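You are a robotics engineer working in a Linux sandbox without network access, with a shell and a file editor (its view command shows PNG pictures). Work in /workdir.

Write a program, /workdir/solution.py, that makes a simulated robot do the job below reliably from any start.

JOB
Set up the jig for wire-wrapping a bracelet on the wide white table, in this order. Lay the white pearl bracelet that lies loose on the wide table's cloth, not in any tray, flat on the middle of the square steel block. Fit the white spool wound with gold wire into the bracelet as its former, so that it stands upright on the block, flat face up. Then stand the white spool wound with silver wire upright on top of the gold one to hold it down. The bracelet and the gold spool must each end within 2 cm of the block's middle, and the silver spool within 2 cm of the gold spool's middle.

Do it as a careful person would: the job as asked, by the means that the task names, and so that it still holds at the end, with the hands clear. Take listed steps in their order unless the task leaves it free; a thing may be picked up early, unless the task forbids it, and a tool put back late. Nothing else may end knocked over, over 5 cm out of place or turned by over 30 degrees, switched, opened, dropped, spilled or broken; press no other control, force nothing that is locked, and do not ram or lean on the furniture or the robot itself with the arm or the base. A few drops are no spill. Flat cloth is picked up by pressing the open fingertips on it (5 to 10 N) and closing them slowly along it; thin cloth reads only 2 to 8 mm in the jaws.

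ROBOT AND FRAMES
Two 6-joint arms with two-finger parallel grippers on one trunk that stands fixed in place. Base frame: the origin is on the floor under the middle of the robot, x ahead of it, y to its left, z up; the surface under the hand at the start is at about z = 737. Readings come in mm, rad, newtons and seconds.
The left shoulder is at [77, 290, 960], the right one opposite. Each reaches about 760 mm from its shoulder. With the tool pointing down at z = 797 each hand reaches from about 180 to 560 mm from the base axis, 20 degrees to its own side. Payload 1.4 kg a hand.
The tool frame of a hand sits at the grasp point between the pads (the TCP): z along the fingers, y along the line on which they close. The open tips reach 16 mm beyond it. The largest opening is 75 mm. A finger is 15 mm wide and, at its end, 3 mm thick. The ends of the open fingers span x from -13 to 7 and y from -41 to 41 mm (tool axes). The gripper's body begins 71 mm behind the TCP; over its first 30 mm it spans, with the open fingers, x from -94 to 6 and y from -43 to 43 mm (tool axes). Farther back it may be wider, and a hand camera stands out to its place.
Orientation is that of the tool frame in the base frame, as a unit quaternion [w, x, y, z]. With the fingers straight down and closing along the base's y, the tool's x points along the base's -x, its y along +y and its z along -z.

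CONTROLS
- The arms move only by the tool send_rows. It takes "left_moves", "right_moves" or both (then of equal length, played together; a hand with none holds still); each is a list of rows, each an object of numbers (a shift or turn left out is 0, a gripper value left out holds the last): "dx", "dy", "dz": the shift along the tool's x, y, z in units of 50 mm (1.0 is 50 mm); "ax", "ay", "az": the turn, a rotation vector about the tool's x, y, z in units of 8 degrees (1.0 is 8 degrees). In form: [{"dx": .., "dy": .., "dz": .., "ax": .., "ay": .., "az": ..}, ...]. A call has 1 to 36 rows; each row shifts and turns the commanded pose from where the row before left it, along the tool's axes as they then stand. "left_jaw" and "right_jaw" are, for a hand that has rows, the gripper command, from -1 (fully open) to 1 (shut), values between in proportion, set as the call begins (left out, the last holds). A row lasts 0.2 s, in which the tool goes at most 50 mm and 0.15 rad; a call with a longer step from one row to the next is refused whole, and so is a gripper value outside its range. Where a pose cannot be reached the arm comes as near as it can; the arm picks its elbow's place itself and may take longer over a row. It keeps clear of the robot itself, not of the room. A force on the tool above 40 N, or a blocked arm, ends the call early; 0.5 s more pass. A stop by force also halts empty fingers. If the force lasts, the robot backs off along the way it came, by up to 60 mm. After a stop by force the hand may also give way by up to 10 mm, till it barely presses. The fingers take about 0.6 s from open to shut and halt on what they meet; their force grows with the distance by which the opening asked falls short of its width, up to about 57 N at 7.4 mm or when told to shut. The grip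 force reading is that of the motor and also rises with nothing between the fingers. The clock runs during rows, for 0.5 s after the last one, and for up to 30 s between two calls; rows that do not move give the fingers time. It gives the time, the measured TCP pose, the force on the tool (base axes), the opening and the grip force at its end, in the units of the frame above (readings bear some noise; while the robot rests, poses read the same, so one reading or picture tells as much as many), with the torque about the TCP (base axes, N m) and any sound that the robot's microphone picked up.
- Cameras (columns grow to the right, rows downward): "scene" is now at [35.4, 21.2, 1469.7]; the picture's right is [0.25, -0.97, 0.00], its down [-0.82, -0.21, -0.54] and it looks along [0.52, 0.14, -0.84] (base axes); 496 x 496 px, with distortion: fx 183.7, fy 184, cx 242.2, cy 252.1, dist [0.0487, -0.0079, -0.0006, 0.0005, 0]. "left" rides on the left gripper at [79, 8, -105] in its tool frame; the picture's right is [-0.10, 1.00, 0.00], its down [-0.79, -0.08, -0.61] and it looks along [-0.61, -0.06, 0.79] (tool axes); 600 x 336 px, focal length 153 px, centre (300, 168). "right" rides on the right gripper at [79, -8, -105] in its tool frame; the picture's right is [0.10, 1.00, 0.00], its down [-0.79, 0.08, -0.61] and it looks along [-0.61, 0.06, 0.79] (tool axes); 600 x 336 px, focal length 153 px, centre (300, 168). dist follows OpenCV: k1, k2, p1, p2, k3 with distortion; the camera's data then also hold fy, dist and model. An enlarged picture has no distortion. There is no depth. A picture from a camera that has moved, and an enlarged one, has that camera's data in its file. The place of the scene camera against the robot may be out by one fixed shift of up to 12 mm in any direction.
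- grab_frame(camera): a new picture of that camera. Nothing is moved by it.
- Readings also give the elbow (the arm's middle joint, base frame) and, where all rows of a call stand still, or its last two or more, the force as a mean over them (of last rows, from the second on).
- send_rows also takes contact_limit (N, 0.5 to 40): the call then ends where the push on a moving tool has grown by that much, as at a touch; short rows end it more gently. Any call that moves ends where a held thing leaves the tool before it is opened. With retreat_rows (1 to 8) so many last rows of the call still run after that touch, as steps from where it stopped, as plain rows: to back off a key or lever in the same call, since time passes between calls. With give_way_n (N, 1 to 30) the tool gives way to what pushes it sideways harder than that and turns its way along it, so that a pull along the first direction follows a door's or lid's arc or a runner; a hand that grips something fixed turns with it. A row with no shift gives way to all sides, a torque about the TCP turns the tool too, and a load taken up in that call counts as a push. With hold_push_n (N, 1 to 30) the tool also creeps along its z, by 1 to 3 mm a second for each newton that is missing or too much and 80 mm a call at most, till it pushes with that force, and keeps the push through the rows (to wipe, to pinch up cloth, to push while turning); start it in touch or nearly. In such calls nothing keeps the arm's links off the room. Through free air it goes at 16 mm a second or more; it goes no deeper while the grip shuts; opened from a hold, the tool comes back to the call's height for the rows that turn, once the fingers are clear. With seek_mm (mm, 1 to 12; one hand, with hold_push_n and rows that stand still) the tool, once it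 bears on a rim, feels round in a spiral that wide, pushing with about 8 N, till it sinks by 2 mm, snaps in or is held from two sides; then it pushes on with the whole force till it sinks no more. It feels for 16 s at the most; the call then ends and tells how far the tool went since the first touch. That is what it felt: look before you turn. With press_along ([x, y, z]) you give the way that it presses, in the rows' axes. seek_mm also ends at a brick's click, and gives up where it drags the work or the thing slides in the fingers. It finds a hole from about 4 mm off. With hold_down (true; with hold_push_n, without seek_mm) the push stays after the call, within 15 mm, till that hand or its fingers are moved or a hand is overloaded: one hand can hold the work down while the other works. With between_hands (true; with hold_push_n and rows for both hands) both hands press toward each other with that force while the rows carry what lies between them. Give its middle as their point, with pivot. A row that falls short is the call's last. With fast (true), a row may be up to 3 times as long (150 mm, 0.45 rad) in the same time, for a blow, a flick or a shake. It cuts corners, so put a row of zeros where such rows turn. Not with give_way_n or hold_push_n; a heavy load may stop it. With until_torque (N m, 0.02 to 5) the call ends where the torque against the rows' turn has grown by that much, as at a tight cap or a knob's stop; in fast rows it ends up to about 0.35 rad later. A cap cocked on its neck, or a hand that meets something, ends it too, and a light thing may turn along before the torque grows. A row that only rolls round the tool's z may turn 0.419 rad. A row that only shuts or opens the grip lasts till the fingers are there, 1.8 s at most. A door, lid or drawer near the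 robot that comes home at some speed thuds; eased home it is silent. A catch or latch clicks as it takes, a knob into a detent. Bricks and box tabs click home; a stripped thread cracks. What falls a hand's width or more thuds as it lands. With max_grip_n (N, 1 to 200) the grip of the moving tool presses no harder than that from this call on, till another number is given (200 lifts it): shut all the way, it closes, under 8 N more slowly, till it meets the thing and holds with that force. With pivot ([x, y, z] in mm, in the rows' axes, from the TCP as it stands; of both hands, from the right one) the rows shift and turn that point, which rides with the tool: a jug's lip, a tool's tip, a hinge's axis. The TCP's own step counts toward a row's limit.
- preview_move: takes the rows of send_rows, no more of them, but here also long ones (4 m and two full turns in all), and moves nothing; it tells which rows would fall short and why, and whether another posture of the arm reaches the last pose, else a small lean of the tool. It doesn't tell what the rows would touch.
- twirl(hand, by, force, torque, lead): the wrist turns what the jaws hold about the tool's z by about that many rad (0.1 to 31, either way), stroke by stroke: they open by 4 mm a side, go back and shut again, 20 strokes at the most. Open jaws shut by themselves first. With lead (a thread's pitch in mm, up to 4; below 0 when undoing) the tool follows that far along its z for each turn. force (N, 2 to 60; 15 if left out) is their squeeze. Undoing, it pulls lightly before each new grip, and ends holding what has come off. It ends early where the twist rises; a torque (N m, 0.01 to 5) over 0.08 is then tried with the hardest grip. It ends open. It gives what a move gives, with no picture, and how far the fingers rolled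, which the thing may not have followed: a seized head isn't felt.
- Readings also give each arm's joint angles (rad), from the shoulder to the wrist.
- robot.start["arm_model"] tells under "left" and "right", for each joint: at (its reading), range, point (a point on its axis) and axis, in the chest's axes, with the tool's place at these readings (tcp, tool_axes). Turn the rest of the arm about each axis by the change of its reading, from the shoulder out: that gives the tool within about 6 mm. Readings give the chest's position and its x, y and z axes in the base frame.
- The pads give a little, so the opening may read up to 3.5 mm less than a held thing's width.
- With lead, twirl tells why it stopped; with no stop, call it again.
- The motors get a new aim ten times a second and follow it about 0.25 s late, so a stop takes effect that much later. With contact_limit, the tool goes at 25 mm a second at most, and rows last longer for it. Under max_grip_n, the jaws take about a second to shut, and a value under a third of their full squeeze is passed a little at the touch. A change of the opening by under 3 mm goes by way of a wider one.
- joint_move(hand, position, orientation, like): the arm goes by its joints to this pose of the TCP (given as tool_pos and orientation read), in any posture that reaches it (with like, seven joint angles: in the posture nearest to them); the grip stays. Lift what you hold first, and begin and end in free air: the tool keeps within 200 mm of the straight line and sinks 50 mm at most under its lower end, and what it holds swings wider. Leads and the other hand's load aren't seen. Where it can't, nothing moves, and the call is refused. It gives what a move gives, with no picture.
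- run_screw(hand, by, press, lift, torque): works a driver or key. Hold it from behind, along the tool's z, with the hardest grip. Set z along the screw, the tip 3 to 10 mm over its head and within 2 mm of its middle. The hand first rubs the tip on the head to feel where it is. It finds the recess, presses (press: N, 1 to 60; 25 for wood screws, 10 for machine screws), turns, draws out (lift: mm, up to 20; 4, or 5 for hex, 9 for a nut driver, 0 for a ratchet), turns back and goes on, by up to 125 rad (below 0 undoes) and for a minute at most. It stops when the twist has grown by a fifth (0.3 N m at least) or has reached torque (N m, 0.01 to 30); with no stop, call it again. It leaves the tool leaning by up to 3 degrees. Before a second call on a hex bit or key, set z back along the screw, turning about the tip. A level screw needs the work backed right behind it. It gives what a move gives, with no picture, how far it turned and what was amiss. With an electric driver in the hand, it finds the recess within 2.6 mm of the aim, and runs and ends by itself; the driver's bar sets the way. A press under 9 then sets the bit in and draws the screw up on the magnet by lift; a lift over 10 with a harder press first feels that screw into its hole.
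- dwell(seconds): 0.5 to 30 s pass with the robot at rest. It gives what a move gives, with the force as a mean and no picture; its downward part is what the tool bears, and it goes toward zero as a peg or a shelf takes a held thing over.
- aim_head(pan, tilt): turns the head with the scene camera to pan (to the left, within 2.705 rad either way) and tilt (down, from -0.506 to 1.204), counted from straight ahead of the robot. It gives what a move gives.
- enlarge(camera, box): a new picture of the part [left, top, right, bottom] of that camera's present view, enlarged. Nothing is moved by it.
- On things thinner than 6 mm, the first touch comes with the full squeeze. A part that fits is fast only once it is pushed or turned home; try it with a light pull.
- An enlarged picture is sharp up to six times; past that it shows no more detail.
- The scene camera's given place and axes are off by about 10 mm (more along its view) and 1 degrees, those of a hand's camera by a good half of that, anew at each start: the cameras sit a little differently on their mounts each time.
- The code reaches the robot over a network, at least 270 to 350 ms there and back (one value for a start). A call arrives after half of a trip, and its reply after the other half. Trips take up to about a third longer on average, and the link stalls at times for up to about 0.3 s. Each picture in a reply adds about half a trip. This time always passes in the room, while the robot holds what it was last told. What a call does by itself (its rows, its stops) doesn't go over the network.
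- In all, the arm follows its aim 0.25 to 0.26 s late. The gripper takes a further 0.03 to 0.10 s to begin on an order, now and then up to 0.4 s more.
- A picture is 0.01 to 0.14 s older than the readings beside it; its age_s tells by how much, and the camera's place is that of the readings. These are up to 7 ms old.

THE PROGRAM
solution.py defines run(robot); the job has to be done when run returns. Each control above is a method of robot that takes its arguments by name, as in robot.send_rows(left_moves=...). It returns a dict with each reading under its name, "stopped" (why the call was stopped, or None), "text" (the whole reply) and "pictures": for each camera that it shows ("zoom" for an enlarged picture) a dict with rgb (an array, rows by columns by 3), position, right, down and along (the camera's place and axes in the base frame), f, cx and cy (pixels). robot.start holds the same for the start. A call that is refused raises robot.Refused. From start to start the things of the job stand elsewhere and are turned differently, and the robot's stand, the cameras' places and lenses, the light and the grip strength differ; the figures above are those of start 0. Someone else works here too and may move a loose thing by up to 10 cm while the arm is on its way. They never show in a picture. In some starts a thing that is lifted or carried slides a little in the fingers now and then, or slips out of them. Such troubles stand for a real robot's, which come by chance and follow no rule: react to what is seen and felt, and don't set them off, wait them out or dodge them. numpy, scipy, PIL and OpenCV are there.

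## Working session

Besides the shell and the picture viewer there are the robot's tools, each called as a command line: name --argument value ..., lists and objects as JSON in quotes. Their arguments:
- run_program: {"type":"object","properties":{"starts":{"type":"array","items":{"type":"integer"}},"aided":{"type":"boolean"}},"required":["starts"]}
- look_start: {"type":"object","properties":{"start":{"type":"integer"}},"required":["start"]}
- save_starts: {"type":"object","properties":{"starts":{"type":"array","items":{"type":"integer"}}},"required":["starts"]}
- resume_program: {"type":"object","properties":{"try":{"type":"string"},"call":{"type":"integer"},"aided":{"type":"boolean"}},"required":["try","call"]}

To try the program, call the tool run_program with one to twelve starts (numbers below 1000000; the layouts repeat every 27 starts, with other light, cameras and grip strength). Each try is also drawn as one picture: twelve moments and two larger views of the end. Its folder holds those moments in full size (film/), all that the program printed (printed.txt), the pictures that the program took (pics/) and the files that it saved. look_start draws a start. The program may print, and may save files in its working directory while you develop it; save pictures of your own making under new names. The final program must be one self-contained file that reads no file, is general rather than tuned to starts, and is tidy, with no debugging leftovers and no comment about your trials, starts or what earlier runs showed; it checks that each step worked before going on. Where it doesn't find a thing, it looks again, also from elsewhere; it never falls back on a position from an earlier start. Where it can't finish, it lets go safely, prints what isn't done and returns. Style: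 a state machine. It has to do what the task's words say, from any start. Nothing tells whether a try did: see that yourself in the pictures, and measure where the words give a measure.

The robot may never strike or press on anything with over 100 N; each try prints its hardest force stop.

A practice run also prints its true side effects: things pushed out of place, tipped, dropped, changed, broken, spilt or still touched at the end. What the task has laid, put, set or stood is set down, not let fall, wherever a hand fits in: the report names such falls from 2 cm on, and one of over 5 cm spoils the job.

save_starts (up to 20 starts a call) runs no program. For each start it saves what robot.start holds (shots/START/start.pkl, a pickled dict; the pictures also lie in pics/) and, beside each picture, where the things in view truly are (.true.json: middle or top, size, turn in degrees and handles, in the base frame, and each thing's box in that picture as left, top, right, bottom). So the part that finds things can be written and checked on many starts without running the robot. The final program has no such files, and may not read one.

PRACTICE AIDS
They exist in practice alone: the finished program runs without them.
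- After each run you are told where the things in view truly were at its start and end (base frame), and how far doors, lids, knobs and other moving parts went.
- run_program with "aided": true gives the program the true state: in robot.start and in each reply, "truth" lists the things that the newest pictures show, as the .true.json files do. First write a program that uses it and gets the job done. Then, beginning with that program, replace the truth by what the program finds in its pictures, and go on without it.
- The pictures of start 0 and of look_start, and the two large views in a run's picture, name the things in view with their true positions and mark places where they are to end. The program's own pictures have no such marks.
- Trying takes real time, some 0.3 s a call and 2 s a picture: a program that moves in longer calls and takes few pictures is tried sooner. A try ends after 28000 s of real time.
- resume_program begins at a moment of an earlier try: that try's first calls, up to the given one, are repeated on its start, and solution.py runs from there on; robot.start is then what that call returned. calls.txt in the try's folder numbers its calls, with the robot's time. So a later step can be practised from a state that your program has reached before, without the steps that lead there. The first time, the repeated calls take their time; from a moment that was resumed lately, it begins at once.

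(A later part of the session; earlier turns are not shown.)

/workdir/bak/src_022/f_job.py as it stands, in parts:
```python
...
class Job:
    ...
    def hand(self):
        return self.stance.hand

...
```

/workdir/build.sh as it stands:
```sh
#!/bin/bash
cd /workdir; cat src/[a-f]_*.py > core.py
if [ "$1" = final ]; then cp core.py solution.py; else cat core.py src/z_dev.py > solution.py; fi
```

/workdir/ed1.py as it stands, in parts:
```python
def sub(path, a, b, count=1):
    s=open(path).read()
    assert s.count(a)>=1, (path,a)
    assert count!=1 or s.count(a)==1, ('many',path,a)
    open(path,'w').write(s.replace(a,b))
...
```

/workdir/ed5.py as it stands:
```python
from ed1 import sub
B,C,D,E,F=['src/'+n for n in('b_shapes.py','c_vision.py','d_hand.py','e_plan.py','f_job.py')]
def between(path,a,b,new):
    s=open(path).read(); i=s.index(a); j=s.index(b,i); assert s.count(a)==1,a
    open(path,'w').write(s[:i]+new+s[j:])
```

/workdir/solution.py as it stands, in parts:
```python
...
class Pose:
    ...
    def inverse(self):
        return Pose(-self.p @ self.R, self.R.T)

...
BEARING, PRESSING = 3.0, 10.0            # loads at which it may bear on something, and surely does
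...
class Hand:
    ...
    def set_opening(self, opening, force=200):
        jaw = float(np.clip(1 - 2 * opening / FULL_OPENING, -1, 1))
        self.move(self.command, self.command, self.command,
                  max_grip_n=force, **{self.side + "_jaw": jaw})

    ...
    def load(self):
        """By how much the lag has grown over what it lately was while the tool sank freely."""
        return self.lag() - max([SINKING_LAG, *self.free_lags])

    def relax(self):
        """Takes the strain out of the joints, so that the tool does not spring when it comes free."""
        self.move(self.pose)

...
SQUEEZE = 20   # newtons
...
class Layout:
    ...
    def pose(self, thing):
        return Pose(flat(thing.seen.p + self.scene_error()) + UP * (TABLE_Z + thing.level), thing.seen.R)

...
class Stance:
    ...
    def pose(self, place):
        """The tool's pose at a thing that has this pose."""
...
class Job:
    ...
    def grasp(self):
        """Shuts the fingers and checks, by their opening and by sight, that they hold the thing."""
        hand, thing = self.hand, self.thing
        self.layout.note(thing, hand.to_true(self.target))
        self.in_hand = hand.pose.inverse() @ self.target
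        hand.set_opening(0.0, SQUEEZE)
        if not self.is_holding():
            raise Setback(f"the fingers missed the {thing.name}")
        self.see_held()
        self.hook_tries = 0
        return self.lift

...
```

```bash
cd /workdir && grep -n -E "^!!|==|DROP|search|track|held" runs/028_start6/trace.txt | cut -c1-150 | sed -e 's/Sp0.*//' -e 's/Br0.*//' | sed -n '14,44p'; echo ...; grep -n "no longer" runs/028_start6/trace.txt
```

```text
50:DROP brac [ 517.8 -104.7  744.9] pearl[513.0, -107.0, 762.0]t20 steel[559.0, -50.0, 755.0]t0 wire [625.0, 118.0, 758.0]t0 wire [436.0, 153.0, 758.0
51:!! carry: dropped by the probe
52:== recover bracelet
56:  search bracelet [ 512.7 -109.1  755.5] lean [19.4 -8.4] 49 
57:== revisit bracelet
58:== survey bracelet
65:== approach bracelet
67:  search bracelet [ 509.2 -113.2  742.9] lean [18.3 -5.8] 59 
68:== descend bracelet
70:  track bracelet [ 513.5 -118.6  744. ] lean [19.1 -7.4] 61 
77:  track bracelet [ 515.7 -118.6  744.5] lean [19.2 -7.3] 68 
82:  track bracelet [ 516.  -118.8  744.4] lean [19.3 -7.2] 73 
87:  track bracelet [ 516.5 -119.   743.5] lean [19.5 -7.1] 78 
88:== grasp bracelet
90:!! grasp: the right arm stopped: stopped in row 1 (right hand): the force on the tool passed its limit at 40 N (the readings are from after the sto
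91:== recover bracelet
95:  search bracelet [ 511.2 -117.1  746.2] lean [17.1 -6.9] 83 
96:== revisit bracelet
97:== survey bracelet
104:== approach bracelet
106:  search bracelet [ 513.8 -107.   753.3] lean [19.6 -4.7] 93 
107:== descend bracelet
109:  track bracelet [ 517.7 -109.1  754. ] lean [20.2 -5.3] 95 
114:  track bracelet [ 520.2 -111.9  753.7] lean [20.1 -5.5] 100 
122:  track bracelet [ 521.8 -112.7  754.4] lean [20.3 -5.5] 108 
129:  track bracelet [ 521.2 -111.8  754. ] lean [20.5 -5.5] 115 
130:== grasp bracelet
132:  held [-6.3 31.9 17.4] lean [ 18.7 -14.8] 117 
133:== lift bracelet
136:  held [-5.1 31.2 15.8] lean [ 18.2 -13. ] 120 
137:== carry bracelet
...
184:!! descend: the gold spool is no longer where it was seen
353:!! descend: the gold spool is no longer where it was seen
```

```bash
cd /workdir && sed -n '76,91p;164,186p;336,354p' runs/028_start6/trace.txt | cut -c1-175 | sed -e 's/array//g'
```

```text
   67 mv r t105.9 p [ 488.3 -145.8  768.3] d [-0.3 -0.2 -1.4] lag [1.7 1.2 5. ] F [-0.4, -0.4, 1.8] w 26.4 0.0 span 339  
  track bracelet [ 515.7 -118.6  744.5] lean [19.2 -7.3] 68 Br0.55/0.8
   69 mv r t108.0 p [ 487.2 -145.4  761.3] d [-1.3  2.3 -6.8] lag [-1.2 -0.9  2.5] F [-2.4, -0.7, 2.2] w 26.4 0.1 span 339  
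   70 mv r t109.2 p [ 491.5 -144.3  761.8] d [4.3 1.1 0.5] lag [ 0.4 -0.2  2.7] F [2.6, 1.6, -0.9] w 26.4 0.0 span 339  
   71 mv r t110.6 p [ 492.2 -143.6  761.7] d [ 0.7  0.7 -0.1] lag [2.6 1.2 4.2] F [1.2, 0.2, 1.7] w 26.4 0.2 span 339  
   72 mv r t111.9 p [ 489.6 -144.7  759.8] d [-2.6 -1.1 -1.9] lag [2.1 1.4 4.3] F [-3.9, -1.7, 1.3] w 26.4 0.0 span 339  
  track bracelet [ 516.  -118.8  744.4] lean [19.3 -7.2] 73 Br0.55/0.8
   74 mv r t113.9 p [ 488.4 -145.2  756.2] d [-1.1  1.8 -3.1] lag [ 0.7 -1.   7.3] F [-2.0, -1.5, 4.3] w 26.4 0.1 span 339  
   75 mv r t115.4 p [ 488.5 -145.2  755.8] d [ 0.1  0.  -0.4] lag [-0.2 -1.2 11.2] F [-5.5, -1.8, 7.1] w 26.5 1.0 span 339  
   76 mv r t117.0 p [ 488.7 -145.4  755.5] d [ 0.2 -0.2 -0.3] lag [-0.8 -1.6 14.9] F [-7.6, -2.1, 10.6] w 26.5 0.2 span 339  
   77 mv r t118.3 p [ 488.6 -145.   755. ] d [-0.1  0.4 -0.5] lag [-1.5 -1.7 18.2] F [-9.5, -2.4, 12.4] w 26.5 1.4 span 339  
  track bracelet [ 516.5 -119.   743.5] lean [19.5 -7.1] 78 Br0.55/0.8
== grasp bracelet
   79 mv r t120.2 p [ 488.5 -145.5  755. ] d [-0.1  1.4 -0. ] lag [0. 0. 0.] F [-0.5, 0.2, 0.6] w 18.9 0.0 span 339 stopped in row 1 (right hand): the force on the tool passed
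!! grasp: the right arm stopped: stopped in row 1 (right hand): the force on the tool passed its limit at 40 N (the readings are from after the stop); the commanded pose is no
== recover bracelet
   137 mv r t209.7 p [540.  -58.6 786. ] d [ 0.6  0.5 -2.2] lag [2.  2.5 4.5] F [7.3, 0.5, 0.5] w 8.5 21.3 span 506  
   138 mv r t210.9 p [539.6 -58.7 785.5] d [-0.4 -0.1 -0.5] lag [2.4 2.6 6.3] F [5.3, 1.1, 2.7] w 8.5 21.6 span 506  
   139 mv r t212.2 p [539.7 -58.7 785.4] d [ 0.1  0.  -0.1] lag [3.3 2.8 8.5] F [-1.1, 0.4, 2.8] w 8.5 20.6 span 506  
== release bracelet
   140 mv r t213.5 p [539.8 -58.1 785.6] d [0.1 0.6 0.2] lag [0.1 0.6 0.2] F [-3.4, -0.9, 0.3] w 8.5 21.7 span 506  
   141 mv r t215.4 p [539.8 -58.1 785.6] d [0. 0. 0.] lag [0.1 0.6 0.2] F [-1.4, 0.2, -0.3] w 26.4 0.1 span 506  
   142 mv r t217.4 p [531.7 -61.5 831.5] d [-8.1 -3.4 45.9] lag [-0.9  0.8 -9.1] F [5.6, 2.5, -1.6] w 26.4 0.1 span 505  
== inspect bracelet
  REL brace [ 1.  -4.8  1.7] 3.2 steel ok 143 Br0.43 Bl0.82
== survey bracelet
   144 mv r t220.0 p [524.  -65.1 864. ] d [-9.5 -3.  32.4] lag [ -1.4   0.8 -11. ] F [1.1, 1.0, -1.5] w 26.4 0.0 span 505  
   145 mv r t224.5 p [ 332.6 -399.5  995.1] d [-191.4 -334.4  131.1] lag [ 2.5  0.4 -5. ] F [2.6, -0.3, 0.0] w 26.4 0.0 span 482  
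  scene gold spool [632.9 114.9]  q 0.42 other 0.25
  scene silver spool [441.6 150. ]  q 0.47 other 0.53
choose gold spool left tilt 40 swing 0 0.0 spot None [([561.3, -57.8]), ([566.9, -57.8]), ([626.8, 115.2]), ([435.5, 150.4])] [-6.1  0.4  0. ]
== approach gold spool
   152 mv l t233.0 p [622.9 124.4 869.3] d [ 293.6 -276.4 -131.8] lag [1.  7.7 5. ] F [-6.9, 3.6, -0.9] w 75.2 0.1 span 463  
  search gold spool [628.1 118.8 737.2] lean [2.3 1.3] 153 Sp0.59/1.0 Sp0.59/1.0 Sp0.59/1.0 Sp0.59/1.0 mount [-4.7  2.2 -4.4]
== descend gold spool
   154 mv l t235.3 p [630.5 122.9 812.4] d [  5.2  -0.9 -58.1] lag [ 6.6  3.7 10.9] F [0.8, 0.7, 1.1] w 75.2 0.0 span 454  
!! descend: the gold spool is no longer where it was seen
== recover gold spool
   156 mv l t237.2 p [632.4 124.3 815.3] d [1.7 2.1 2.4] lag [1.7 2.1 2.4] F [-5.9, 2.0, 0.1] w 75.2 0.0 span 458  
   290 mv r t443.4 p [ 543.4 -125.2  819.6] d [  4.6   7.  -42.6] lag [ 2.7 -2.1  6.8] F [-0.3, -0.6, 2.3] w 74.5 0.1 span 387  
  track gold spool [ 548.  -108.2  753.1] lean [32.7 -1.1] 291 Sp0.59/1.0
   292 mv r t445.2 p [ 539.8 -125.   813.7] d [-3.1  0.8 -6. ] lag [-0.7 -1.9  0.8] F [-4.8, -0.1, 1.6] w 74.5 0.0 span 393  
   293 mv r t447.0 p [ 545.3 -124.2  803.8] d [ 5.5  0.8 -9.9] lag [-0.4 -0.5  3.8] F [-1.8, -0.4, 1.9] w 74.5 0.0 span 393  
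   294 mv r t448.5 p [ 545.9 -125.2  799.4] d [ 0.6 -1.  -4.4] lag [0.3 0.6 4.7] F [-4.2, 0.4, 1.3] w 74.5 0.0 span 393  
   295 mv r t449.7 p [ 546.  -125.6  799.3] d [ 0.1 -0.4 -0.1] lag [1.2 1.5 6.5] F [-2.1, -0.7, 1.7] w 74.5 0.2 span 393  
   296 mv r t451.1 p [ 545.9 -126.2  799.1] d [-0.1 -0.6 -0.2] lag [2.1 1.9 8.1] F [-1.4, 0.5, 2.0] w 74.5 0.1 span 393  
   297 mv r t452.3 p [ 546.2 -126.4  798.9] d [ 0.3 -0.2 -0.2] lag [3.3 2.  9.5] F [-4.7, -0.4, 2.1] w 74.5 0.0 span 393  
   298 mv r t453.6 p [ 546.8 -126.7  798. ] d [ 0.6 -0.3 -0.9] lag [ 5.3  2.  10.2] F [-4.2, -0.2, 3.2] w 74.5 0.1 span 393  
   299 mv r t454.9 p [ 547.  -126.7  797.7] d [ 0.2  0.  -0.3] lag [ 7.5  1.9 11.7] F [-4.4, -0.1, 3.0] w 74.5 0.1 span 393  
   300 mv r t456.3 p [ 546.4 -126.3  797.7] d [-0.6  0.4  0. ] lag [ 9.1  2.2 13.6] F [-2.1, 0.3, 2.8] w 74.5 0.0 span 393  
   301 mv r t457.5 p [ 546.3 -126.6  797.5] d [-0.1 -0.3 -0.2] lag [10.5  2.2 15. ] F [-3.6, -0.1, 2.4] w 74.5 0.0 span 393  
  track gold spool [ 551.  -111.8  754.6] lean [34.9  2.4] 302 Sp0.62/1.0
   303 mv r t459.7 p [ 548.  -128.9  796.4] d [ 1.9 -1.6 -1.2] lag [ 9.2  2.7 13.1] F [-0.3, 0.3, 3.2] w 74.5 0.0 span 393  
   304 mv r t461.4 p [ 542.7 -131.4  778.4] d [ -5.3  -2.5 -18. ] lag [4.3 0.8 6.9] F [-5.2, -0.6, 2.7] w 74.5 0.0 span 393  
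   305 mv r t463.0 p [ 543.9 -129.9  778.2] d [ 1.2  1.5 -0.2] lag [0.3 1.1 5.2] F [-0.9, -0.6, 1.7] w 74.5 0.0 span 393  
   306 mv r t464.4 p [ 549.4 -129.7  780.7] d [5.5 0.2 2.5] lag [1.  1.6 5.6] F [-0.6, 0.0, 1.5] w 74.5 0.1 span 393  
!! descend: the gold spool is no longer where it was seen
== recover gold spool
```

```bash
cd /workdir && cat > e4.py <<'E'
from ed5 import *
sub(F,'''        self.in_hand = hand.pose.inverse() @ self.target
        hand.set_opening(0.0, SQUEEZE)
''','''        if hand.load() > PRESSING:
            hand.relax()
        self.in_hand = hand.pose.inverse() @ self.target
        hand.set_opening(0.0, SQUEEZE)
''')
E
python e4.py && ./build.sh && awk 'length>110{print FILENAME": "FNR}' src/[a-f]*.py; (echo; echo "SEED=0; DROPS={'brac':0,'gold':2,'silv':1}"; cat probe4.py) >> solution.py; python -c "import solution"
```

```text
src/f_job.py: 90
```

run_program --starts '[39,0,2,4,6,22]' --aided true

```text
start 39: the program ran to its end; ended at 1058 s after 430 calls; force stops 0; side effects: wire spool on the floor; wire spool was dropped, not set down; picture: runs/029_start39/film.png
truly, at the start (base frame, mm): pearl bracelet middle [573.0, -140.0, 749.0], turned -165.0 degrees; steel bench block middle [474.0, 27.0, 755.0], turned 30.0 degrees; wire spool middle [631.0, 14.0, 758.0], turned -49.0 degrees; wire spool middle [470.0, 159.0, 758.0], turned 8.0 degrees; resin bottle cap middle [557.0, -635.0, 806.0], turned -17.0 degrees; small resin bottle middle [557.0, -635.0, 770.0], turned -17.0 degrees; necklace cord middle [511.0, -706.0, 746.0]; silicone mat middle [550.0, -360.0, 746.0], turned -1.0 degrees; gingham napkin middle [550.0, -360.0, 745.0], its own corners [[424.0, -507.0, 745.0], [669.0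, -513.0, 745.0], [676.0, -213.0, 745.0], [431.0, -207.0, 745.0]], 100% lying open; ultraviolet torch middle [614.0, -687.0, 790.0], turned 48.0 degrees; silicone mat middle [560.0, 361.0, 746.0], turned 7.0 degrees; lemon napkin middle [560.0, 361.0, 745.0], its own corners [[434.0, 214.0, 745.0], [679.0, 208.0, 745.0], [686.0, 508.0, 745.0], [441.0, 514.0, 745.0]], 100% lying open
truly, at the end (base frame, mm): pearl bracelet middle [478.0, 25.0, 769.0], turned -144.0 degrees; steel bench block middle [474.0, 27.0, 755.0], turned 30.0 degrees; wire spool middle [965.0, -718.0, 13.0], turned -161.0 degrees; wire spool middle [470.0, 159.0, 758.0], turned 8.0 degrees; silicone mat middle [550.0, -360.0, 746.0], turned -1.0 degrees; gingham napkin middle [550.0, -360.0, 745.0], its own corners [[424.0, -507.0, 745.0], [669.0, -513.0, 745.0], [676.0, -213.0, 745.0], [431.0, -207.0, 745.0]], 100% lying open; silicone mat middle [560.0, 361.0, 746.0], turned 7.0 degrees; lemon napkin middle [560.0, 361.0, 745.0], its own corners [[434.0, 214.0, 745.0], [679.0, 208.0, 745.0], [686.0, 508.0, 745.0], [441.0, 514.0, 745.0]], 100% lying open; resin bottle cap middle [557.0, -635.0, 806.0], turned -17.0 degrees; small resin bottle middle [557.0, -635.0, 770.0], turned -17.0 degrees; necklace cord middle [511.0, -706.0, 746.0]
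DROP gold DROP gold [542.4  31.5 744.2] pearl[478.0, 25.0, 769.0]t0 steel[474.0, 27.0, 755.0]t0 wire [544.0, 46.0, 769.0]t27 wire [470.0, 159.0, 758.0]t0
carry: dropped by the probe
DROP gold DROP gold [408.    8.  745.5] pearl[478.0, 25.0, 769.0]t0 steel[474.0, 27.0, 755.0]t0 wire [965.0, -718.0, 13.0]t0 wire [470.0, 159.0, 758.0]t0
carry: dropped by the probe
survey: the gold spool is not to be found
survey: the gold spool is not to be found
survey: the gold spool is not to be found
survey: the gold spool is not to be found
survey: the gold spool is not to be found
survey: the gold spool is not to be found
survey: the gold spool is not to be found
survey: the gold spool is not to be found
survey: the gold spool is not to be found
survey: the gold spool is not to be found
survey: the gold spool is not to be found
survey: the gold spool is not to be found
survey: the gold spool is not to be found
survey: the gold spool is not to be found
Not done: placing the gold spool, the silver spool.

start 0: the program ran to its end; ended at 709 s after 442 calls; force stops 0; side effects: wire spool tipped; wire spool tipped; picture: runs/029_start0/film.png
truly, at the start (base frame, mm): pearl bracelet middle [538.0, -46.0, 749.0], turned 20.0 degrees; steel bench block middle [409.0, -75.0, 755.0], turned 164.0 degrees; wire spool middle [604.0, 93.0, 758.0], turned -98.0 degrees; wire spool middle [364.0, 41.0, 758.0], turned 161.0 degrees; silicone mat middle [510.0, 311.0, 746.0], turned 7.0 degrees; lemon napkin middle [510.0, 311.0, 745.0], its own corners [[384.0, 164.0, 745.0], [629.0, 158.0, 745.0], [636.0, 458.0, 745.0], [391.0, 464.0, 745.0]], 100% lying open; silicone mat middle [500.0, -410.0, 746.0], turned -1.0 degrees; gingham napkin middle [500.0,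 -410.0, 745.0], its own corners [[374.0, -557.0, 745.0], [619.0, -563.0, 745.0], [626.0, -263.0, 745.0], [381.0, -257.0, 745.0]], 100% lying open
truly, at the end (base frame, mm): pearl bracelet middle [409.0, -72.0, 769.0], turned 5.0 degrees; steel bench block middle [409.0, -75.0, 755.0], turned 164.0 degrees; wire spool middle [409.0, -72.0, 778.0], turned -100.0 degrees; wire spool middle [656.0, 14.0, 773.0], turned 42.0 degrees; stirring stick middle [697.0, 113.0, 746.0], turned 25.0 degrees; stirring stick middle [712.0, 120.0, 746.0], turned 25.0 degrees; bangle middle [861.0, -49.0, 762.0], turned 37.0 degrees; bangle middle [861.0, -49.0, 754.0], turned 56.0 degrees; ribbed vase middle [889.0, 89.0, 807.0], turned 0.0 degrees; long china tray middle [889.0, 109.0, 756.0], turned 0.0 degrees; bead bracelet middle [919.0, 4.0, 754.0], turned 30.0 degrees; boxwood posy middle [884.0, 104.0, 880.0], turned 0.0 degrees; bead bracelet middle [889.0, 184.0, 754.0], turned 8.0 degrees; silicone mat middle [500.0, -410.0, 746.0], turned -1.0 degrees; gingham napkin middle [500.0, -410.0, 745.0], its own corners [[374.0, -557.0, 745.0], [619.0, -563.0, 745.0], [626.0, -263.0, 745.0], [381.0, -257.0, 745.0]], 100% lying open; silicone mat middle [510.0, 311.0, 746.0], turned 7.0 degrees
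truly, parts that move: ultraviolet torch button slides from 0 (shut) to 2 (open) mm: -0 at the start, -0 to -0 on the way, -0 at the end
e probe
lift: the right arm stopped: stopped in row 5 (right hand): the held thing left the tool; the commanded pose is now the measured one
DROP gold DROP gold [472.9 -63.9 745. ] pearl[412.0, -77.0, 769.0]t0 steel[409.0, -75.0, 755.0]t0 wire [501.0, -65.0, 773.0]t90 wire [364.0, 41.0, 758.0]t0
carry: dropped by the probe
DROP silv DROP silv [457.2 -92.3 744.6] pearl[409.0, -72.0, 769.0]t0 steel[409.0, -75.0, 755.0]t0 wire [409.0, -72.0, 778.0]t180 wire [656.0, 14.0, 773.0]t90
carry: dropped by the probe
descend: the silver spool is no longer where it was seen
descend: the left arm stopped: out of reach
Traceback (most recent call last):
  File "solution.py", line 1793, in run
    try: Job(_Rec(robot)).run()
         ~~~~~~~~~~~~~~~~~~~~^^
  File "solution.py", line 1176, in run
    state = state()
  File "solution.py", line 1755, in w
    r = g(self, *a, **k)
  File "solution.py", line 1393, in descend
    self.see_target()
    ~~~~~~~~~~~~~~~^^
  File "solution.py", line 1330, in see_target
    self.track(self.hand.look(middle, 48.0), self.thing)
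    ~~~~~~~~~~^^^^^^^^^^^^^^^^^^^^^^^^^^^^^^^^^^^^^^^^^^
  File "solution.py", line 1755, in w
    r = g(self, *a, **k)
  File "solution.py", line 1321, in track
    or find(view, thing.shape, pose.p, 25.0, [pose.axis], NEAR_DEPTHS, covers=covers))
       ~~~~^^^^^^^^^^^^^^^^^^^^^^^^^^^^^^^^^^^^^^^^^^^^^^^^^^^^^^^^^^^^^^^^^^^^^^^^^^
  File "solution.py", line 653, in find
    return clearest(view, fits_near(view, *arguments, **options))
                          ~~~~~~~~~^^^^^^^^^^^^^^^^^^^^^^^^^^^^^
  File "solution.py", line 627, in fits_near
    for axis in axes for guess in candidates(view, shape, around, extent, axis, depths)]
                                  ~~~~~~~~~~^^^^^^^^^^^^^^^^^^^^^^^^^^^^^^^^^^^^^^^^^^^
  File "solution.py", line 543, in candidates
    scores = np.array([shape.score(plan, yaw) for yaw in shape.turns])
                       ~~~~~~~~~~~^^^^^^^^^^^
  File "solution.py", line 276, in score
    score = plan.edges(plan.flatten(outline.points[::2]), unit(plan.flatten(outline.tangents[::2])))
  File "solution.py", line 531, in edges
    return self.mean("straight", offsets, y * y - x * x) - self.mean("slanted", offsets, 2 * x * y)
           ~~~~~~~~~^^^^^^^^^^^^^^^^^^^^^^^^^^^^^^^^^^^^
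  File "solution.py", line 525, in mean
    total += part if weights is None else np.float32(weights[i]) * part
ValueError: operands could not be broadcast together with shapes (75,75) (74,75) (75,75)

start 2: the program ran to its end; ended at 247 s after 171 calls; force stops 0; side effects: wire spool tipped; picture: runs/029_start2/film.png
truly, at the start (base frame, mm): pearl bracelet middle [547.0, -69.0, 749.0], turned 142.0 degrees; steel bench block middle [435.0, 87.0, 755.0], turned 165.0 degrees; wire spool middle [530.0, 210.0, 758.0], turned 145.0 degrees; wire spool middle [306.0, 92.0, 758.0], turned 74.0 degrees; resin bottle cap middle [457.0, -585.0, 806.0], turned -17.0 degrees; small resin bottle middle [457.0, -585.0, 770.0], turned -17.0 degrees; silicone mat middle [450.0, -310.0, 746.0], turned -1.0 degrees; gingham napkin middle [450.0, -310.0, 745.0], its own corners [[324.0, -457.0, 745.0], [569.0, -463.0, 745.0], [576.0, -163.0, 745.0], [331.0, -157.0, 745.0]], 100% lying open; necklace cord middle [411.0, -656.0, 746.0]; ultraviolet torch middle [514.0, -637.0, 790.0], turned 48.0 degrees; stirring stick middle [631.0, -401.0, 746.0], turned 13.0 degrees; clear tub middle [640.0, -561.0, 770.0], turned 0.0 degrees; stirring stick middle [647.0, -398.0, 746.0], turned 13.0 degrees; tissue pompom middle [622.0, -757.0, 862.0], turned -20.0 degrees; silicone mat middle [460.0, 411.0, 746.0], turned 7.0 degrees; lemon napkin middle [460.0, 411.0, 745.0], its own corners [[334.0, 264.0, 745.0], [579.0, 258.0, 745.0], [586.0, 558.0, 745.0], [341.0, 564.0, 745.0]], 100% lying open
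truly, at the end (base frame, mm): pearl bracelet middle [438.0, 84.0, 769.0], turned 163.0 degrees; steel bench block middle [435.0, 87.0, 755.0], turned 165.0 degrees; wire spool middle [380.0, 194.0, 773.0], turned -165.0 degrees; wire spool middle [306.0, 92.0, 758.0], turned 74.0 degrees; silicone mat middle [460.0, 411.0, 746.0], turned 7.0 degrees; lemon napkin middle [460.0, 411.0, 745.0], its own corners [[334.0, 264.0, 745.0], [579.0, 258.0, 745.0], [586.0, 558.0, 745.0], [341.0, 564.0, 745.0]], 100% lying open; stirring stick middle [647.0, 213.0, 746.0], turned 25.0 degrees; stirring stick middle [662.0, 220.0, 746.0], turned 25.0 degrees; ultraviolet torch button middle [513.0, 742.0, 838.0], slid to -0.0 (shut 0.0, open 2.0); resin bottle cap middle [572.0, 703.0, 806.0], turned 39.0 degrees; ultraviolet torch middle [513.0, 742.0, 790.0], turned 61.0 degrees
truly, parts that move: ultraviolet torch button slides from 0 (shut) to 2 (open) mm: -0 at the start, -0 to -0 on the way, -0 at the end
DROP gold DROP gold [410.9 165.1 744.6] pearl[438.0, 84.0, 769.0]t0 steel[435.0, 87.0, 755.0]t0 wire [404.0, 172.0, 768.0]t25 wire [306.0, 92.0, 758.0]t0
carry: dropped by the probe
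carry: the left arm stopped: stopped in row 6 (left hand): the held thing left the tool; the commanded pose is now the measured one
Traceback (most recent call last):
  File "solution.py", line 1793, in run
    try: Job(_Rec(robot)).run()
         ~~~~~~~~~~~~~~~~~~~~^^
  File "solution.py", line 1176, in run
    state = state()
  File "solution.py", line 1755, in w
    r = g(self, *a, **k)
  File "solution.py", line 1398, in descend
    self.see_target()
    ~~~~~~~~~~~~~~~^^
  File "solution.py", line 1330, in see_target
    self.track(self.hand.look(middle, 48.0), self.thing)
    ~~~~~~~~~~^^^^^^^^^^^^^^^^^^^^^^^^^^^^^^^^^^^^^^^^^^
  File "solution.py", line 1755, in w
    r = g(self, *a, **k)
  File "solution.py", line 1321, in track
    or find(view, thing.shape, pose.p, 25.0, [pose.axis], NEAR_DEPTHS, covers=covers))
       ~~~~^^^^^^^^^^^^^^^^^^^^^^^^^^^^^^^^^^^^^^^^^^^^^^^^^^^^^^^^^^^^^^^^^^^^^^^^^^
  File "solution.py", line 653, in find
    return clearest(view, fits_near(view, *arguments, **options))
                          ~~~~~~~~~^^^^^^^^^^^^^^^^^^^^^^^^^^^^^
  File "solution.py", line 627, in fits_near
    for axis in axes for guess in candidates(view, shape, around, extent, axis, depths)]
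                                  ~~~~~~~~~~^^^^^^^^^^^^^^^^^^^^^^^^^^^^^^^^^^^^^^^^^^^
  File "solution.py", line 543, in candidates
    scores = np.array([shape.score(plan, yaw) for yaw in shape.turns])
                       ~~~~~~~~~~~^^^^^^^^^^^
  File "solution.py", line 276, in score
    score = plan.edges(plan.flatten(outline.points[::2]), unit(plan.flatten(outline.tangents[::2])))
  File "solution.py", line 531, in edges
    return self.mean("straight", offsets, y * y - x * x) - self.mean("slanted", offsets, 2 * x * y)
           ~~~~~~~~~^^^^^^^^^^^^^^^^^^^^^^^^^^^^^^^^^^^^
  File "solution.py", line 525, in mean
    total += part if weights is None else np.float32(weights[i]) * part
ValueError: operands could not be broadcast together with shapes (75,75) (61,75) (75,75)

start 4: the program ran to its end; ended at 626 s after 433 calls; force stops 0; side effects: none; picture: runs/029_start4/film.png
truly, at the start (base frame, mm): pearl bracelet middle [552.0, -123.0, 749.0], turned -166.0 degrees; steel bench block middle [383.0, -52.0, 755.0], turned -108.0 degrees; wire spool middle [495.0, 90.0, 758.0], turned -180.0 degrees; wire spool middle [389.0, 101.0, 758.0], turned -164.0 degrees; silicone mat middle [460.0, 311.0, 746.0], turned 7.0 degrees; lemon napkin middle [460.0, 311.0, 745.0], its own corners [[334.0, 164.0, 745.0], [579.0, 158.0, 745.0], [586.0, 458.0, 745.0], [341.0, 464.0, 745.0]], 100% lying open; silicone mat middle [450.0, -410.0, 746.0], turned -1.0 degrees; gingham napkin middle [450.0, -410.0, 745.0], its own corners [[324.0, -557.0, 745.0], [569.0, -563.0, 745.0], [576.0, -263.0, 745.0], [331.0, -257.0, 745.0]], 100% lying open; stirring stick middle [647.0, 113.0, 746.0], turned 25.0 degrees; stirring stick middle [662.0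, 120.0, 746.0], turned 25.0 degrees
truly, at the end (base frame, mm): pearl bracelet middle [380.0, -57.0, 769.0], turned -156.0 degrees; steel bench block middle [383.0, -52.0, 755.0], turned -108.0 degrees; wire spool middle [380.0, -56.0, 778.0], turned -170.0 degrees; wire spool middle [380.0, -55.0, 804.0], turned 129.0 degrees; silicone mat middle [450.0, -410.0, 746.0], turned -1.0 degrees; gingham napkin middle [450.0, -410.0, 745.0], its own corners [[324.0, -557.0, 745.0], [569.0, -563.0, 745.0], [576.0, -263.0, 745.0], [331.0, -257.0, 745.0]], 100% lying open; silicone mat middle [460.0, 311.0, 746.0], turned 7.0 degrees; lemon napkin middle [460.0, 311.0, 745.0], its own corners [[334.0, 164.0, 745.0], [579.0, 158.0, 745.0], [586.0, 458.0, 745.0], [341.0, 464.0, 745.0]], 100% lying open; resin bottle cap middle [572.0, 603.0, 806.0], turned 39.0 degrees; ultraviolet torch middle [513.0, 642.0, 790.0], turned 61.0 degrees; resin bottle cap middle [457.0, -685.0, 806.0], turned -17.0 degrees; small resin bottle middle [572.0, 603.0, 770.0], turned 39.0 degrees; small resin bottle middle [457.0, -685.0, 770.0], turned -17.0 degrees; stirring stick middle [631.0, -501.0, 746.0], turned 13.0 degrees; glass bead middle [647.0, 517.0, 754.0], turned 0.0 degrees; ultraviolet torch button middle [514.0, -737.0, 838.0], slid to -0.0 (shut 0.0, open 2.0)
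truly, parts that move: ultraviolet torch button slides from 0 (shut) to 2 (open) mm: -0 at the start, -0 to -0 on the way, -0 at the end
lift: the left arm stopped: stopped in row 6 (left hand): the held thing left the tool; the commanded pose is now the measured one
DROP gold DROP gold [380.7  14.2 743.8] pearl[388.0, -54.0, 769.0]t0 steel[383.0, -52.0, 755.0]t0 wire [391.0, 46.0, 773.0]t90 wire [389.0, 101.0, 758.0]t0
carry: dropped by the probe
lift: the right arm stopped: stopped in row 3 (right hand): the held thing left the tool; the commanded pose is now the measured one
DROP gold DROP gold [442.4 -80.5 745. ] pearl[386.0, -53.0, 769.0]t0 steel[383.0, -52.0, 755.0]t0 wire [438.0, -86.0, 772.0]t36 wire [389.0, 101.0, 758.0]t0
carry: dropped by the probe
carry: the left arm stopped: stopped in row 3 (left hand): the held thing left the tool; the commanded pose is now the measured one
carry: the left arm stopped: stopped in row 6 (left hand): the held thing left the tool; the commanded pose is now the measured one
The jig is set up.

start 6: the program ran to its end; ended at 208 s after 135 calls; force stops 0; side effects: wire spool tipped; picture: runs/029_start6/film.png
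truly, at the start (base frame, mm): pearl bracelet middle [410.0, -130.0, 749.0], turned -59.0 degrees; steel bench block middle [559.0, -50.0, 755.0], turned 169.0 degrees; wire spool middle [625.0, 118.0, 758.0], turned -82.0 degrees; wire spool middle [436.0, 153.0, 758.0], turned 56.0 degrees; silicone mat middle [500.0, -360.0, 746.0], turned -1.0 degrees; gingham napkin middle [500.0, -360.0, 745.0], its own corners [[374.0, -507.0, 745.0], [619.0, -513.0, 745.0], [626.0, -213.0, 745.0], [381.0, -207.0, 745.0]], 100% lying open; silicone mat middle [510.0, 361.0, 746.0], turned 7.0 degrees; lemon napkin middle [510.0, 361.0, 745.0], its own corners [[384.0, 214.0, 745.0], [629.0, 208.0, 745.0], [636.0, 508.0, 745.0], [391.0, 514.0, 745.0]], 100% lying open
truly, at the end (base frame, mm): pearl bracelet middle [563.0, -51.0, 769.0], turned -66.0 degrees; steel bench block middle [559.0, -50.0, 755.0], turned 169.0 degrees; wire spool middle [562.0, 34.0, 773.0], turned -23.0 degrees; wire spool middle [436.0, 153.0, 758.0], turned 56.0 degrees; stirring stick middle [697.0, 163.0, 746.0], turned 25.0 degrees; stirring stick middle [712.0, 170.0, 746.0], turned 25.0 degrees; bangle middle [861.0, 1.0, 762.0], turned 37.0 degrees; bangle middle [861.0, 1.0, 754.0], turned 56.0 degrees; silicone mat middle [510.0, 361.0, 746.0], turned 7.0 degrees; lemon napkin middle [510.0, 361.0, 745.0], its own corners [[384.0, 214.0, 745.0], [629.0, 208.0, 745.0], [636.0, 508.0, 745.0], [391.0, 514.0, 745.0]], 100% lying open; ribbed vase middle [889.0, 139.0, 807.0], turned 0.0 degrees; long china tray middle [889.0, 159.0, 756.0], turned 0.0 degrees; bead bracelet middle [919.0, 54.0, 754.0], turned 30.0 degrees; boxwood posy middle [884.0, 154.0, 880.0], turned 0.0 degrees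; bead bracelet middle [889.0, 234.0, 754.0], turned 8.0 degrees; ultraviolet torch button middle [563.0, 692.0, 838.0], slid to -0.0 (shut 0.0, open 2.0)
truly, parts that move: ultraviolet torch button slides from 0 (shut) to 2 (open) mm: -0 at the start, -0 to -0 on the way, -0 at the end
carry: the left arm stopped: stopped in row 8 (left hand): the held thing left the tool; the commanded pose is now the measured one
Traceback (most recent call last):
  File "solution.py", line 1793, in run
    try: Job(_Rec(robot)).run()
         ~~~~~~~~~~~~~~~~~~~~^^
  File "solution.py", line 1176, in run
    state = state()
  File "solution.py", line 1755, in w
    r = g(self, *a, **k)
  File "solution.py", line 1398, in descend
    self.see_target()
    ~~~~~~~~~~~~~~~^^
  File "solution.py", line 1330, in see_target
    self.track(self.hand.look(middle, 48.0), self.thing)
    ~~~~~~~~~~^^^^^^^^^^^^^^^^^^^^^^^^^^^^^^^^^^^^^^^^^^
  File "solution.py", line 1755, in w
    r = g(self, *a, **k)
  File "solution.py", line 1321, in track
    or find(view, thing.shape, pose.p, 25.0, [pose.axis], NEAR_DEPTHS, covers=covers))
       ~~~~^^^^^^^^^^^^^^^^^^^^^^^^^^^^^^^^^^^^^^^^^^^^^^^^^^^^^^^^^^^^^^^^^^^^^^^^^^
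  File "solution.py", line 653, in find
    return clearest(view, fits_near(view, *arguments, **options))
                          ~~~~~~~~~^^^^^^^^^^^^^^^^^^^^^^^^^^^^^
  File "solution.py", line 627, in fits_near
    for axis in axes for guess in candidates(view, shape, around, extent, axis, depths)]
                                  ~~~~~~~~~~^^^^^^^^^^^^^^^^^^^^^^^^^^^^^^^^^^^^^^^^^^^
  File "solution.py", line 543, in candidates
    scores = np.array([shape.score(plan, yaw) for yaw in shape.turns])
                       ~~~~~~~~~~~^^^^^^^^^^^
  File "solution.py", line 276, in score
    score = plan.edges(plan.flatten(outline.points[::2]), unit(plan.flatten(outline.tangents[::2])))
  File "solution.py", line 531, in edges
    return self.mean("straight", offsets, y * y - x * x) - self.mean("slanted", offsets, 2 * x * y)
           ~~~~~~~~~^^^^^^^^^^^^^^^^^^^^^^^^^^^^^^^^^^^^
  File "solution.py", line 525, in mean
    total += part if weights is None else np.float32(weights[i]) * part
ValueError: operands could not be broadcast together with shapes (75,75) (67,75) (75,75)

start 22: the program ran to its end; ended at 217 s after 146 calls; force stops 0; side effects: wire spool tipped; picture: runs/029_start22/film.png
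truly, at the start (base frame, mm): pearl bracelet middle [469.0, -133.0, 749.0], turned 112.0 degrees; steel bench block middle [433.0, -10.0, 755.0], turned 72.0 degrees; wire spool middle [567.0, 23.0, 758.0], turned 81.0 degrees; wire spool middle [369.0, 119.0, 758.0], turned 55.0 degrees; silicone mat middle [460.0, 361.0, 746.0], turned 7.0 degrees; lemon napkin middle [460.0, 361.0, 745.0], its own corners [[334.0, 214.0, 745.0], [579.0, 208.0, 745.0], [586.0, 508.0, 745.0], [341.0, 514.0, 745.0]], 100% lying open; silicone mat middle [450.0, -360.0, 746.0], turned -1.0 degrees; gingham napkin middle [450.0, -360.0, 745.0], its own corners [[324.0, -507.0, 745.0], [569.0, -513.0, 745.0], [576.0, -213.0, 745.0], [331.0, -207.0, 745.0]], 100% lying open; stirring stick middle [647.0, 163.0, 746.0], turned 25.0 degrees; stirring stick middle [662.0, 170.0, 746.0], turned 25.0 degrees; stirring stick middle [631.0, -451.0, 746.0], turned 13.0 degrees; jet lighter middle [778.0, -286.0, 799.0], turned 93.0 degrees; stirring stick middle [647.0, -448.0, 746.0], turned 13.0 degrees
truly, at the end (base frame, mm): pearl bracelet middle [443.0, -8.0, 769.0], turned 115.0 degrees; steel bench block middle [433.0, -10.0, 755.0], turned 72.0 degrees; wire spool middle [385.0, -77.0, 773.0], turned 113.0 degrees; wire spool middle [369.0, 119.0, 758.0], turned 55.0 degrees; silicone mat middle [450.0, -360.0, 746.0], turned -1.0 degrees; gingham napkin middle [450.0, -360.0, 745.0], its own corners [[324.0, -507.0, 745.0], [569.0, -513.0, 745.0], [576.0, -213.0, 745.0], [331.0, -207.0, 745.0]], 100% lying open; resin bottle cap middle [457.0, -635.0, 806.0], turned -17.0 degrees; small resin bottle middle [457.0, -635.0, 770.0], turned -17.0 degrees; silicone mat middle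 [460.0, 361.0, 746.0], turned 7.0 degrees; lemon napkin middle [460.0, 361.0, 745.0], its own corners [[334.0, 214.0, 745.0], [579.0, 208.0, 745.0], [586.0, 508.0, 745.0], [341.0, 514.0, 745.0]], 100% lying open; ultraviolet torch button middle [514.0, -687.0, 838.0], slid to -0.0 (shut 0.0, open 2.0); stirring stick middle [631.0, -451.0, 746.0], turned 13.0 degrees; ultraviolet torch middle [514.0, -687.0, 790.0], turned 48.0 degrees; necklace cord middle [411.0, -706.0, 746.0]; stirring stick middle [647.0, -448.0, 746.0], turned 13.0 degrees; clear tub middle [640.0, -611.0, 770.0], turned 0.0 degrees
truly, parts that move: ultraviolet torch button slides from 0 (shut) to 2 (open) mm: -0 at the start, -0 to -0 on the way, -0 at the end
DROP gold DROP gold [415.7 -65.9 744.2] pearl[443.0, -8.0, 769.0]t0 steel[433.0, -10.0, 755.0]t0 wire [405.0, -85.0, 773.0]t90 wire [369.0, 119.0, 758.0]t0
carry: dropped by the probe
approach: the left arm stopped: out of reach
survey: the left arm stopped: out of reach
survey: the left arm stopped: out of reach
survey: the left arm stopped: out of reach
survey: the left arm stopped: out of reach
survey: the left arm stopped: out of reach
survey: the left arm stopped: out of reach
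survey: the left arm stopped: out of reach
survey: the left arm stopped: out of reach
survey: the left arm stopped: out of reach
approach: the left arm stopped: out of reach
survey: the left arm stopped: out of reach
survey: the left arm stopped: out of reach
survey: the left arm stopped: out of reach
survey: the left arm stopped: out of reach
Not done: placing the gold spool, the silver spool.
```

```bash
cd /workdir; for s in 6 2; do echo "=== $s"; tail -32 runs/029_start$s/trace.txt | grep -v "^  File\|^    \|Trace" | cut -c1-165 | sed -e 's/array//g' | tail -16; done
```

```text
=== 6
ValueError: operands could not be broadcast together with shapes (75,75) (67,75) (75,75) 

=== 2
ValueError: operands could not be broadcast together with shapes (75,75) (61,75) (75,75) 
```

```bash
cd /workdir && for s in 0 4; do echo "=== $s"; grep -E "^!!|choose|search|DROP|stand_up|track gold|track silv" runs/029_start$s/trace.txt | sed -e 's/array//g' -e 's/mount.*//' -e 's/\[(\[.*//' -e 's/Sp0.* Sp/Sp/' -e 's/pearl.*steel[^w]*//' | cut -c1-130 | awk '/DROP gold/{f=1} f' | head -42; done
```

```text
=== 0
DROP gold [ 467.7 -100.5  744.9] wire [531.0, -103.0, 758.0]t180 wire [364.0, 41.0, 758.0]t0
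!! carry: dropped by the probe
  search gold spool [ 535.  -106.7  737.4] lean [0.6 1. ] 146 Sp0.08/1.0 
  search steel block [408.7 -72.5 737. ] lean [1.1 2.1] 150 Bl0.60/1.0 Bl0.59/0.9 Bl0.60/1.0 Bl0.43/1.0 
choose gold spool right tilt 14 swing 0 0.0 spot None 
  search gold spool [ 527.9 -101.2  739.2] lean [2.  1.4] 161 Sp0.24/1.0 
  track gold spool [ 529.1 -102.5  740.1] lean [1.9 1.7] 163 Sp0.62/1.0
  track gold spool [ 530.  -103.7  740.7] lean [1.9 1.8] 168 Sp0.63/1.0
  track gold spool [ 530.7 -104.9  740.9] lean [1.9 2. ] 172 Sp0.61/1.0
!! lift: the right arm stopped: stopped in row 5 (right hand): the held thing left the tool; the commanded pose is now the measure
  search gold spool [ 520.5 -104.5  740.9] lean [2.3 1.6] 179 Sp0.14/1.0 
  search steel block [408.8 -72.8 737.3] lean [1.2 2.1] 182 Bl0.62/1.0 Bl0.57/0.9 Bl0.52/0.9 Bl0.61/1.0 
choose gold spool right tilt 12 swing 0 0.0 spot None 
  search gold spool [ 518.9 -102.   739.3] lean [2.2 1.4] 193 Sp0.25/1.0 
  track gold spool [ 520.4 -103.4  740. ] lean [1.9 1.7] 195 Sp0.60/1.0
  track gold spool [ 522.  -106.2  740.7] lean [1.8 1.8] 201 Sp0.62/1.0
  track gold spool [ 522.7 -107.5  741.1] lean [1.8 1.9] 205 Sp0.59/1.0
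DROP gold [472.9 -63.9 745. ] wire [501.0, -65.0, 773.0]t90 wire [364.0, 41.0, 758.0]t0
!! carry: dropped by the probe
  search gold spool [500.2 -64.  736.6] lean [1.6 3. ] 222 Sp0.21/1.0 
  search steel block [408.9 -72.8 737.4] lean [1.1 2. ] 224 Bl0.60/1.0 Bl0.58/0.9 Bl0.58/0.9 Bl0.61/1.0 
choose gold spool right tilt 14 swing 0 0.0 spot [357.7 150.  745. ] 
  search gold spool [497.5 -65.5 741. ] lean [0.9 1.5] 235 Sp0.30/1.0 
  track gold spool [499.2 -66.4 741.8] lean [0.9 1.5] 237 Fa0.55/1.0
  track gold spool [500.9 -68.9 742.2] lean [1.  1.6] 242 Fa0.55/1.0
  track gold spool [501.3 -69.1 742.5] lean [1.2 1.8] 246 Fa0.54/1.0
== stand_up gold spool
choose gold spool left tilt 16 swing 0 0.0 spot None 
  search gold spool [343.4 153.  738.5] lean [0.  1.6] 280 Sp0.20/1.0 
  track gold spool [344.9 152.7 739.8] lean [0.3 2.2] 282 Sp0.58/1.0
  track gold spool [345.  152.7 740.5] lean [0.3 2.4] 288 Sp0.57/1.0
  track gold spool [345.1 152.4 741.3] lean [0.5 2.5] 293 Sp0.58/1.0
  search bracelet [411.  -75.  764.3] lean [0.1 1.5] 302 Br0.64/0.6 Br0.64/0.6 Br0.64/0.6 Br0.64/0.6 
choose silver spool right tilt 12 swing 0 0.0 spot None 
  search silver spool [358.8  40.4 741. ] lean [0.7 2.7] 365 Sp0.64/1.0 
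  track silver spool [362.2  38.6 741.5] lean [0.3 2.6] 367 Sp0.61/1.0
  track silver spool [363.1  38.5 742.6] lean [0.2 2.4] 372 Sp0.59/1.0
  track silver spool [362.7  38.9 742.6] lean [0.1 2.5] 378 Sp0.62/1.0
DROP silv [457.2 -92.3 744.6] wire [409.0, -72.0, 778.0]t180 wire [656.0, 14.0, 773.0]t90
!! carry: dropped by the probe
  search steel block [406.5 -74.7 739.1] lean [1.3 2.7] 400 Bl0.65/0.7 Bl0.53/0.8 Bl0.54/0.7 Bl0.54/0.7 
choose silver spool left tilt 48 swing 0 0.0 spot [406.3  75.  745. ] 
=== 4
DROP gold [380.7  14.2 743.8] wire [391.0, 46.0, 773.0]t90 wire [389.0, 101.0, 758.0]t0
!! carry: dropped by the probe
  search gold spool [387.3  48.3 740.7] lean [0.  0.7] 138 Sp0.10/0.9 
  search steel block [385.1 -45.6 743.9] lean [-1.4 -0.7] 142 Bl0.57/1.0 Bl0.48/0.9 Bl0.48/0.9 Bl0.56/1.0 
choose gold spool right tilt 40 swing 0 0.0 spot [520.3  15.  745. ] 
  search gold spool [392.2  56.  744.4] lean [-0.  -0.9] 153 Sp0.06/1.0 
  track gold spool [391.   53.8 743.6] lean [ 0.3 -1. ] 155 Fa0.48/1.0
  track gold spool [390.1  54.2 743.9] lean [-0.1 -0.9] 161 Fa0.41/1.0
  track gold spool [389.3  54.  744.4] lean [-0.4 -0.9] 165 Fa0.41/1.0
!! lift: the right arm stopped: stopped in row 3 (right hand): the held thing left the tool; the commanded pose is now the measure
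  search gold spool [388.9  40.4 745.2] lean [ 0.4 -1.5] 173 Sp0.05/0.9 
  search steel block [386.6 -46.3 743.3] lean [-0.9 -1.2] 176 Bl0.53/1.0 Bl0.40/0.9 Bl0.48/1.0 Bl0.43/0.8 
choose gold spool right tilt 12 swing 0 0.0 spot None 
  search gold spool [390.6  40.6 744. ] lean [-0.2 -1.7] 187 Sp0.12/1.0 
  track gold spool [389.1  40.9 744.1] lean [-0.1 -1.2] 189 Sp0.50/1.0
  track gold spool [388.7  40.7 744.6] lean [-0.  -1.2] 197 Sp0.49/1.0
  track gold spool [388.5  40.4 744.5] lean [ 0.1 -1.4] 202 Sp0.47/1.0
DROP gold [442.4 -80.5 745. ] wire [438.0, -86.0, 772.0]t36 wire [389.0, 101.0, 758.0]t0
!! carry: dropped by the probe
  search gold spool [432.6 -78.8 761.5] lean [12.4 32.5] 215 Sp0.22/1.0 
  search steel block [385.2 -43.9 743.1] lean [-0.7 -1.1] 218 Bl0.58/0.9 Bl0.37/0.9 Bl0.49/0.9 Bl0.33/0.8 
choose gold spool right tilt 20 swing 0 0.0 spot None 
  search gold spool [430.  -80.8 756.1] lean [ 9.8 33.1] 229 Sp0.11/1.0 
  track gold spool [429.4 -80.  757.2] lean [ 9.8 33.1] 231 Sp0.54/1.0
  track gold spool [428.7 -79.9 757.5] lean [ 9.9 33.2] 237 Sp0.56/1.0
  track gold spool [428.7 -79.9 758. ] lean [ 9.9 33.3] 240 Sp0.55/1.0
  search bracelet [386.7 -46.9 766. ] lean [ 0.4 -1.1] 248 Br0.61/0.6 Br0.61/0.6 Br0.61/0.6 Br0.61/0.6 
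choose silver spool left tilt 12 swing 0 0.0 spot None 
  search silver spool [388.9 103.9 740.7] lean [ 1. -0.] 292 Sp0.50/1.0 
  track silver spool [389.4 102.7 740.9] lean [0.8 0.3] 294 Sp0.56/1.0
  track silver spool [389.1 102.  741.4] lean [1.2 0.5] 301 Sp0.54/1.0
  track silver spool [389.5 102.1 741.2] lean [1.5 0.5] 305 Sp0.55/1.0
!! carry: the left arm stopped: stopped in row 3 (left hand): the held thing left the tool; the commanded pose is now the measured
  search silver spool [358.8  31.2 755. ] lean [-23.4   6.4] 317 Sp0.13/0.7 
  search steel block [386.2 -44.8 742.4] lean [-1.1 -1.7] 321 Bl0.52/0.9 Bl0.54/0.9 Bl0.39/0.8 Bl0.27/0.7 
choose silver spool left tilt 12 swing 0 0.0 spot None 
  search silver spool [354.9  29.2 751.6] lean [-22.9   8.6] 332 Sp0.16/0.9 
  track silver spool [355.7  28.3 752.2] lean [-22.3   9.4] 334 Sp0.59/1.0
  track silver spool [356.2  28.  752.4] lean [-21.8   9.5] 344 Sp0.58/1.0
  track silver spool [357.1  28.  752.4] lean [-21.2   9.4] 350 Sp0.63/1.0
!! carry: the left arm stopped: stopped in row 6 (left hand): the held thing left the tool; the commanded pose is now the measured
  search steel block [387.4 -44.  741.5] lean [ 0.2 -0.6] 369 Bl0.52/0.9 Bl0.46/0.8 Bl0.45/0.8 Bl0.55/0.9 
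```

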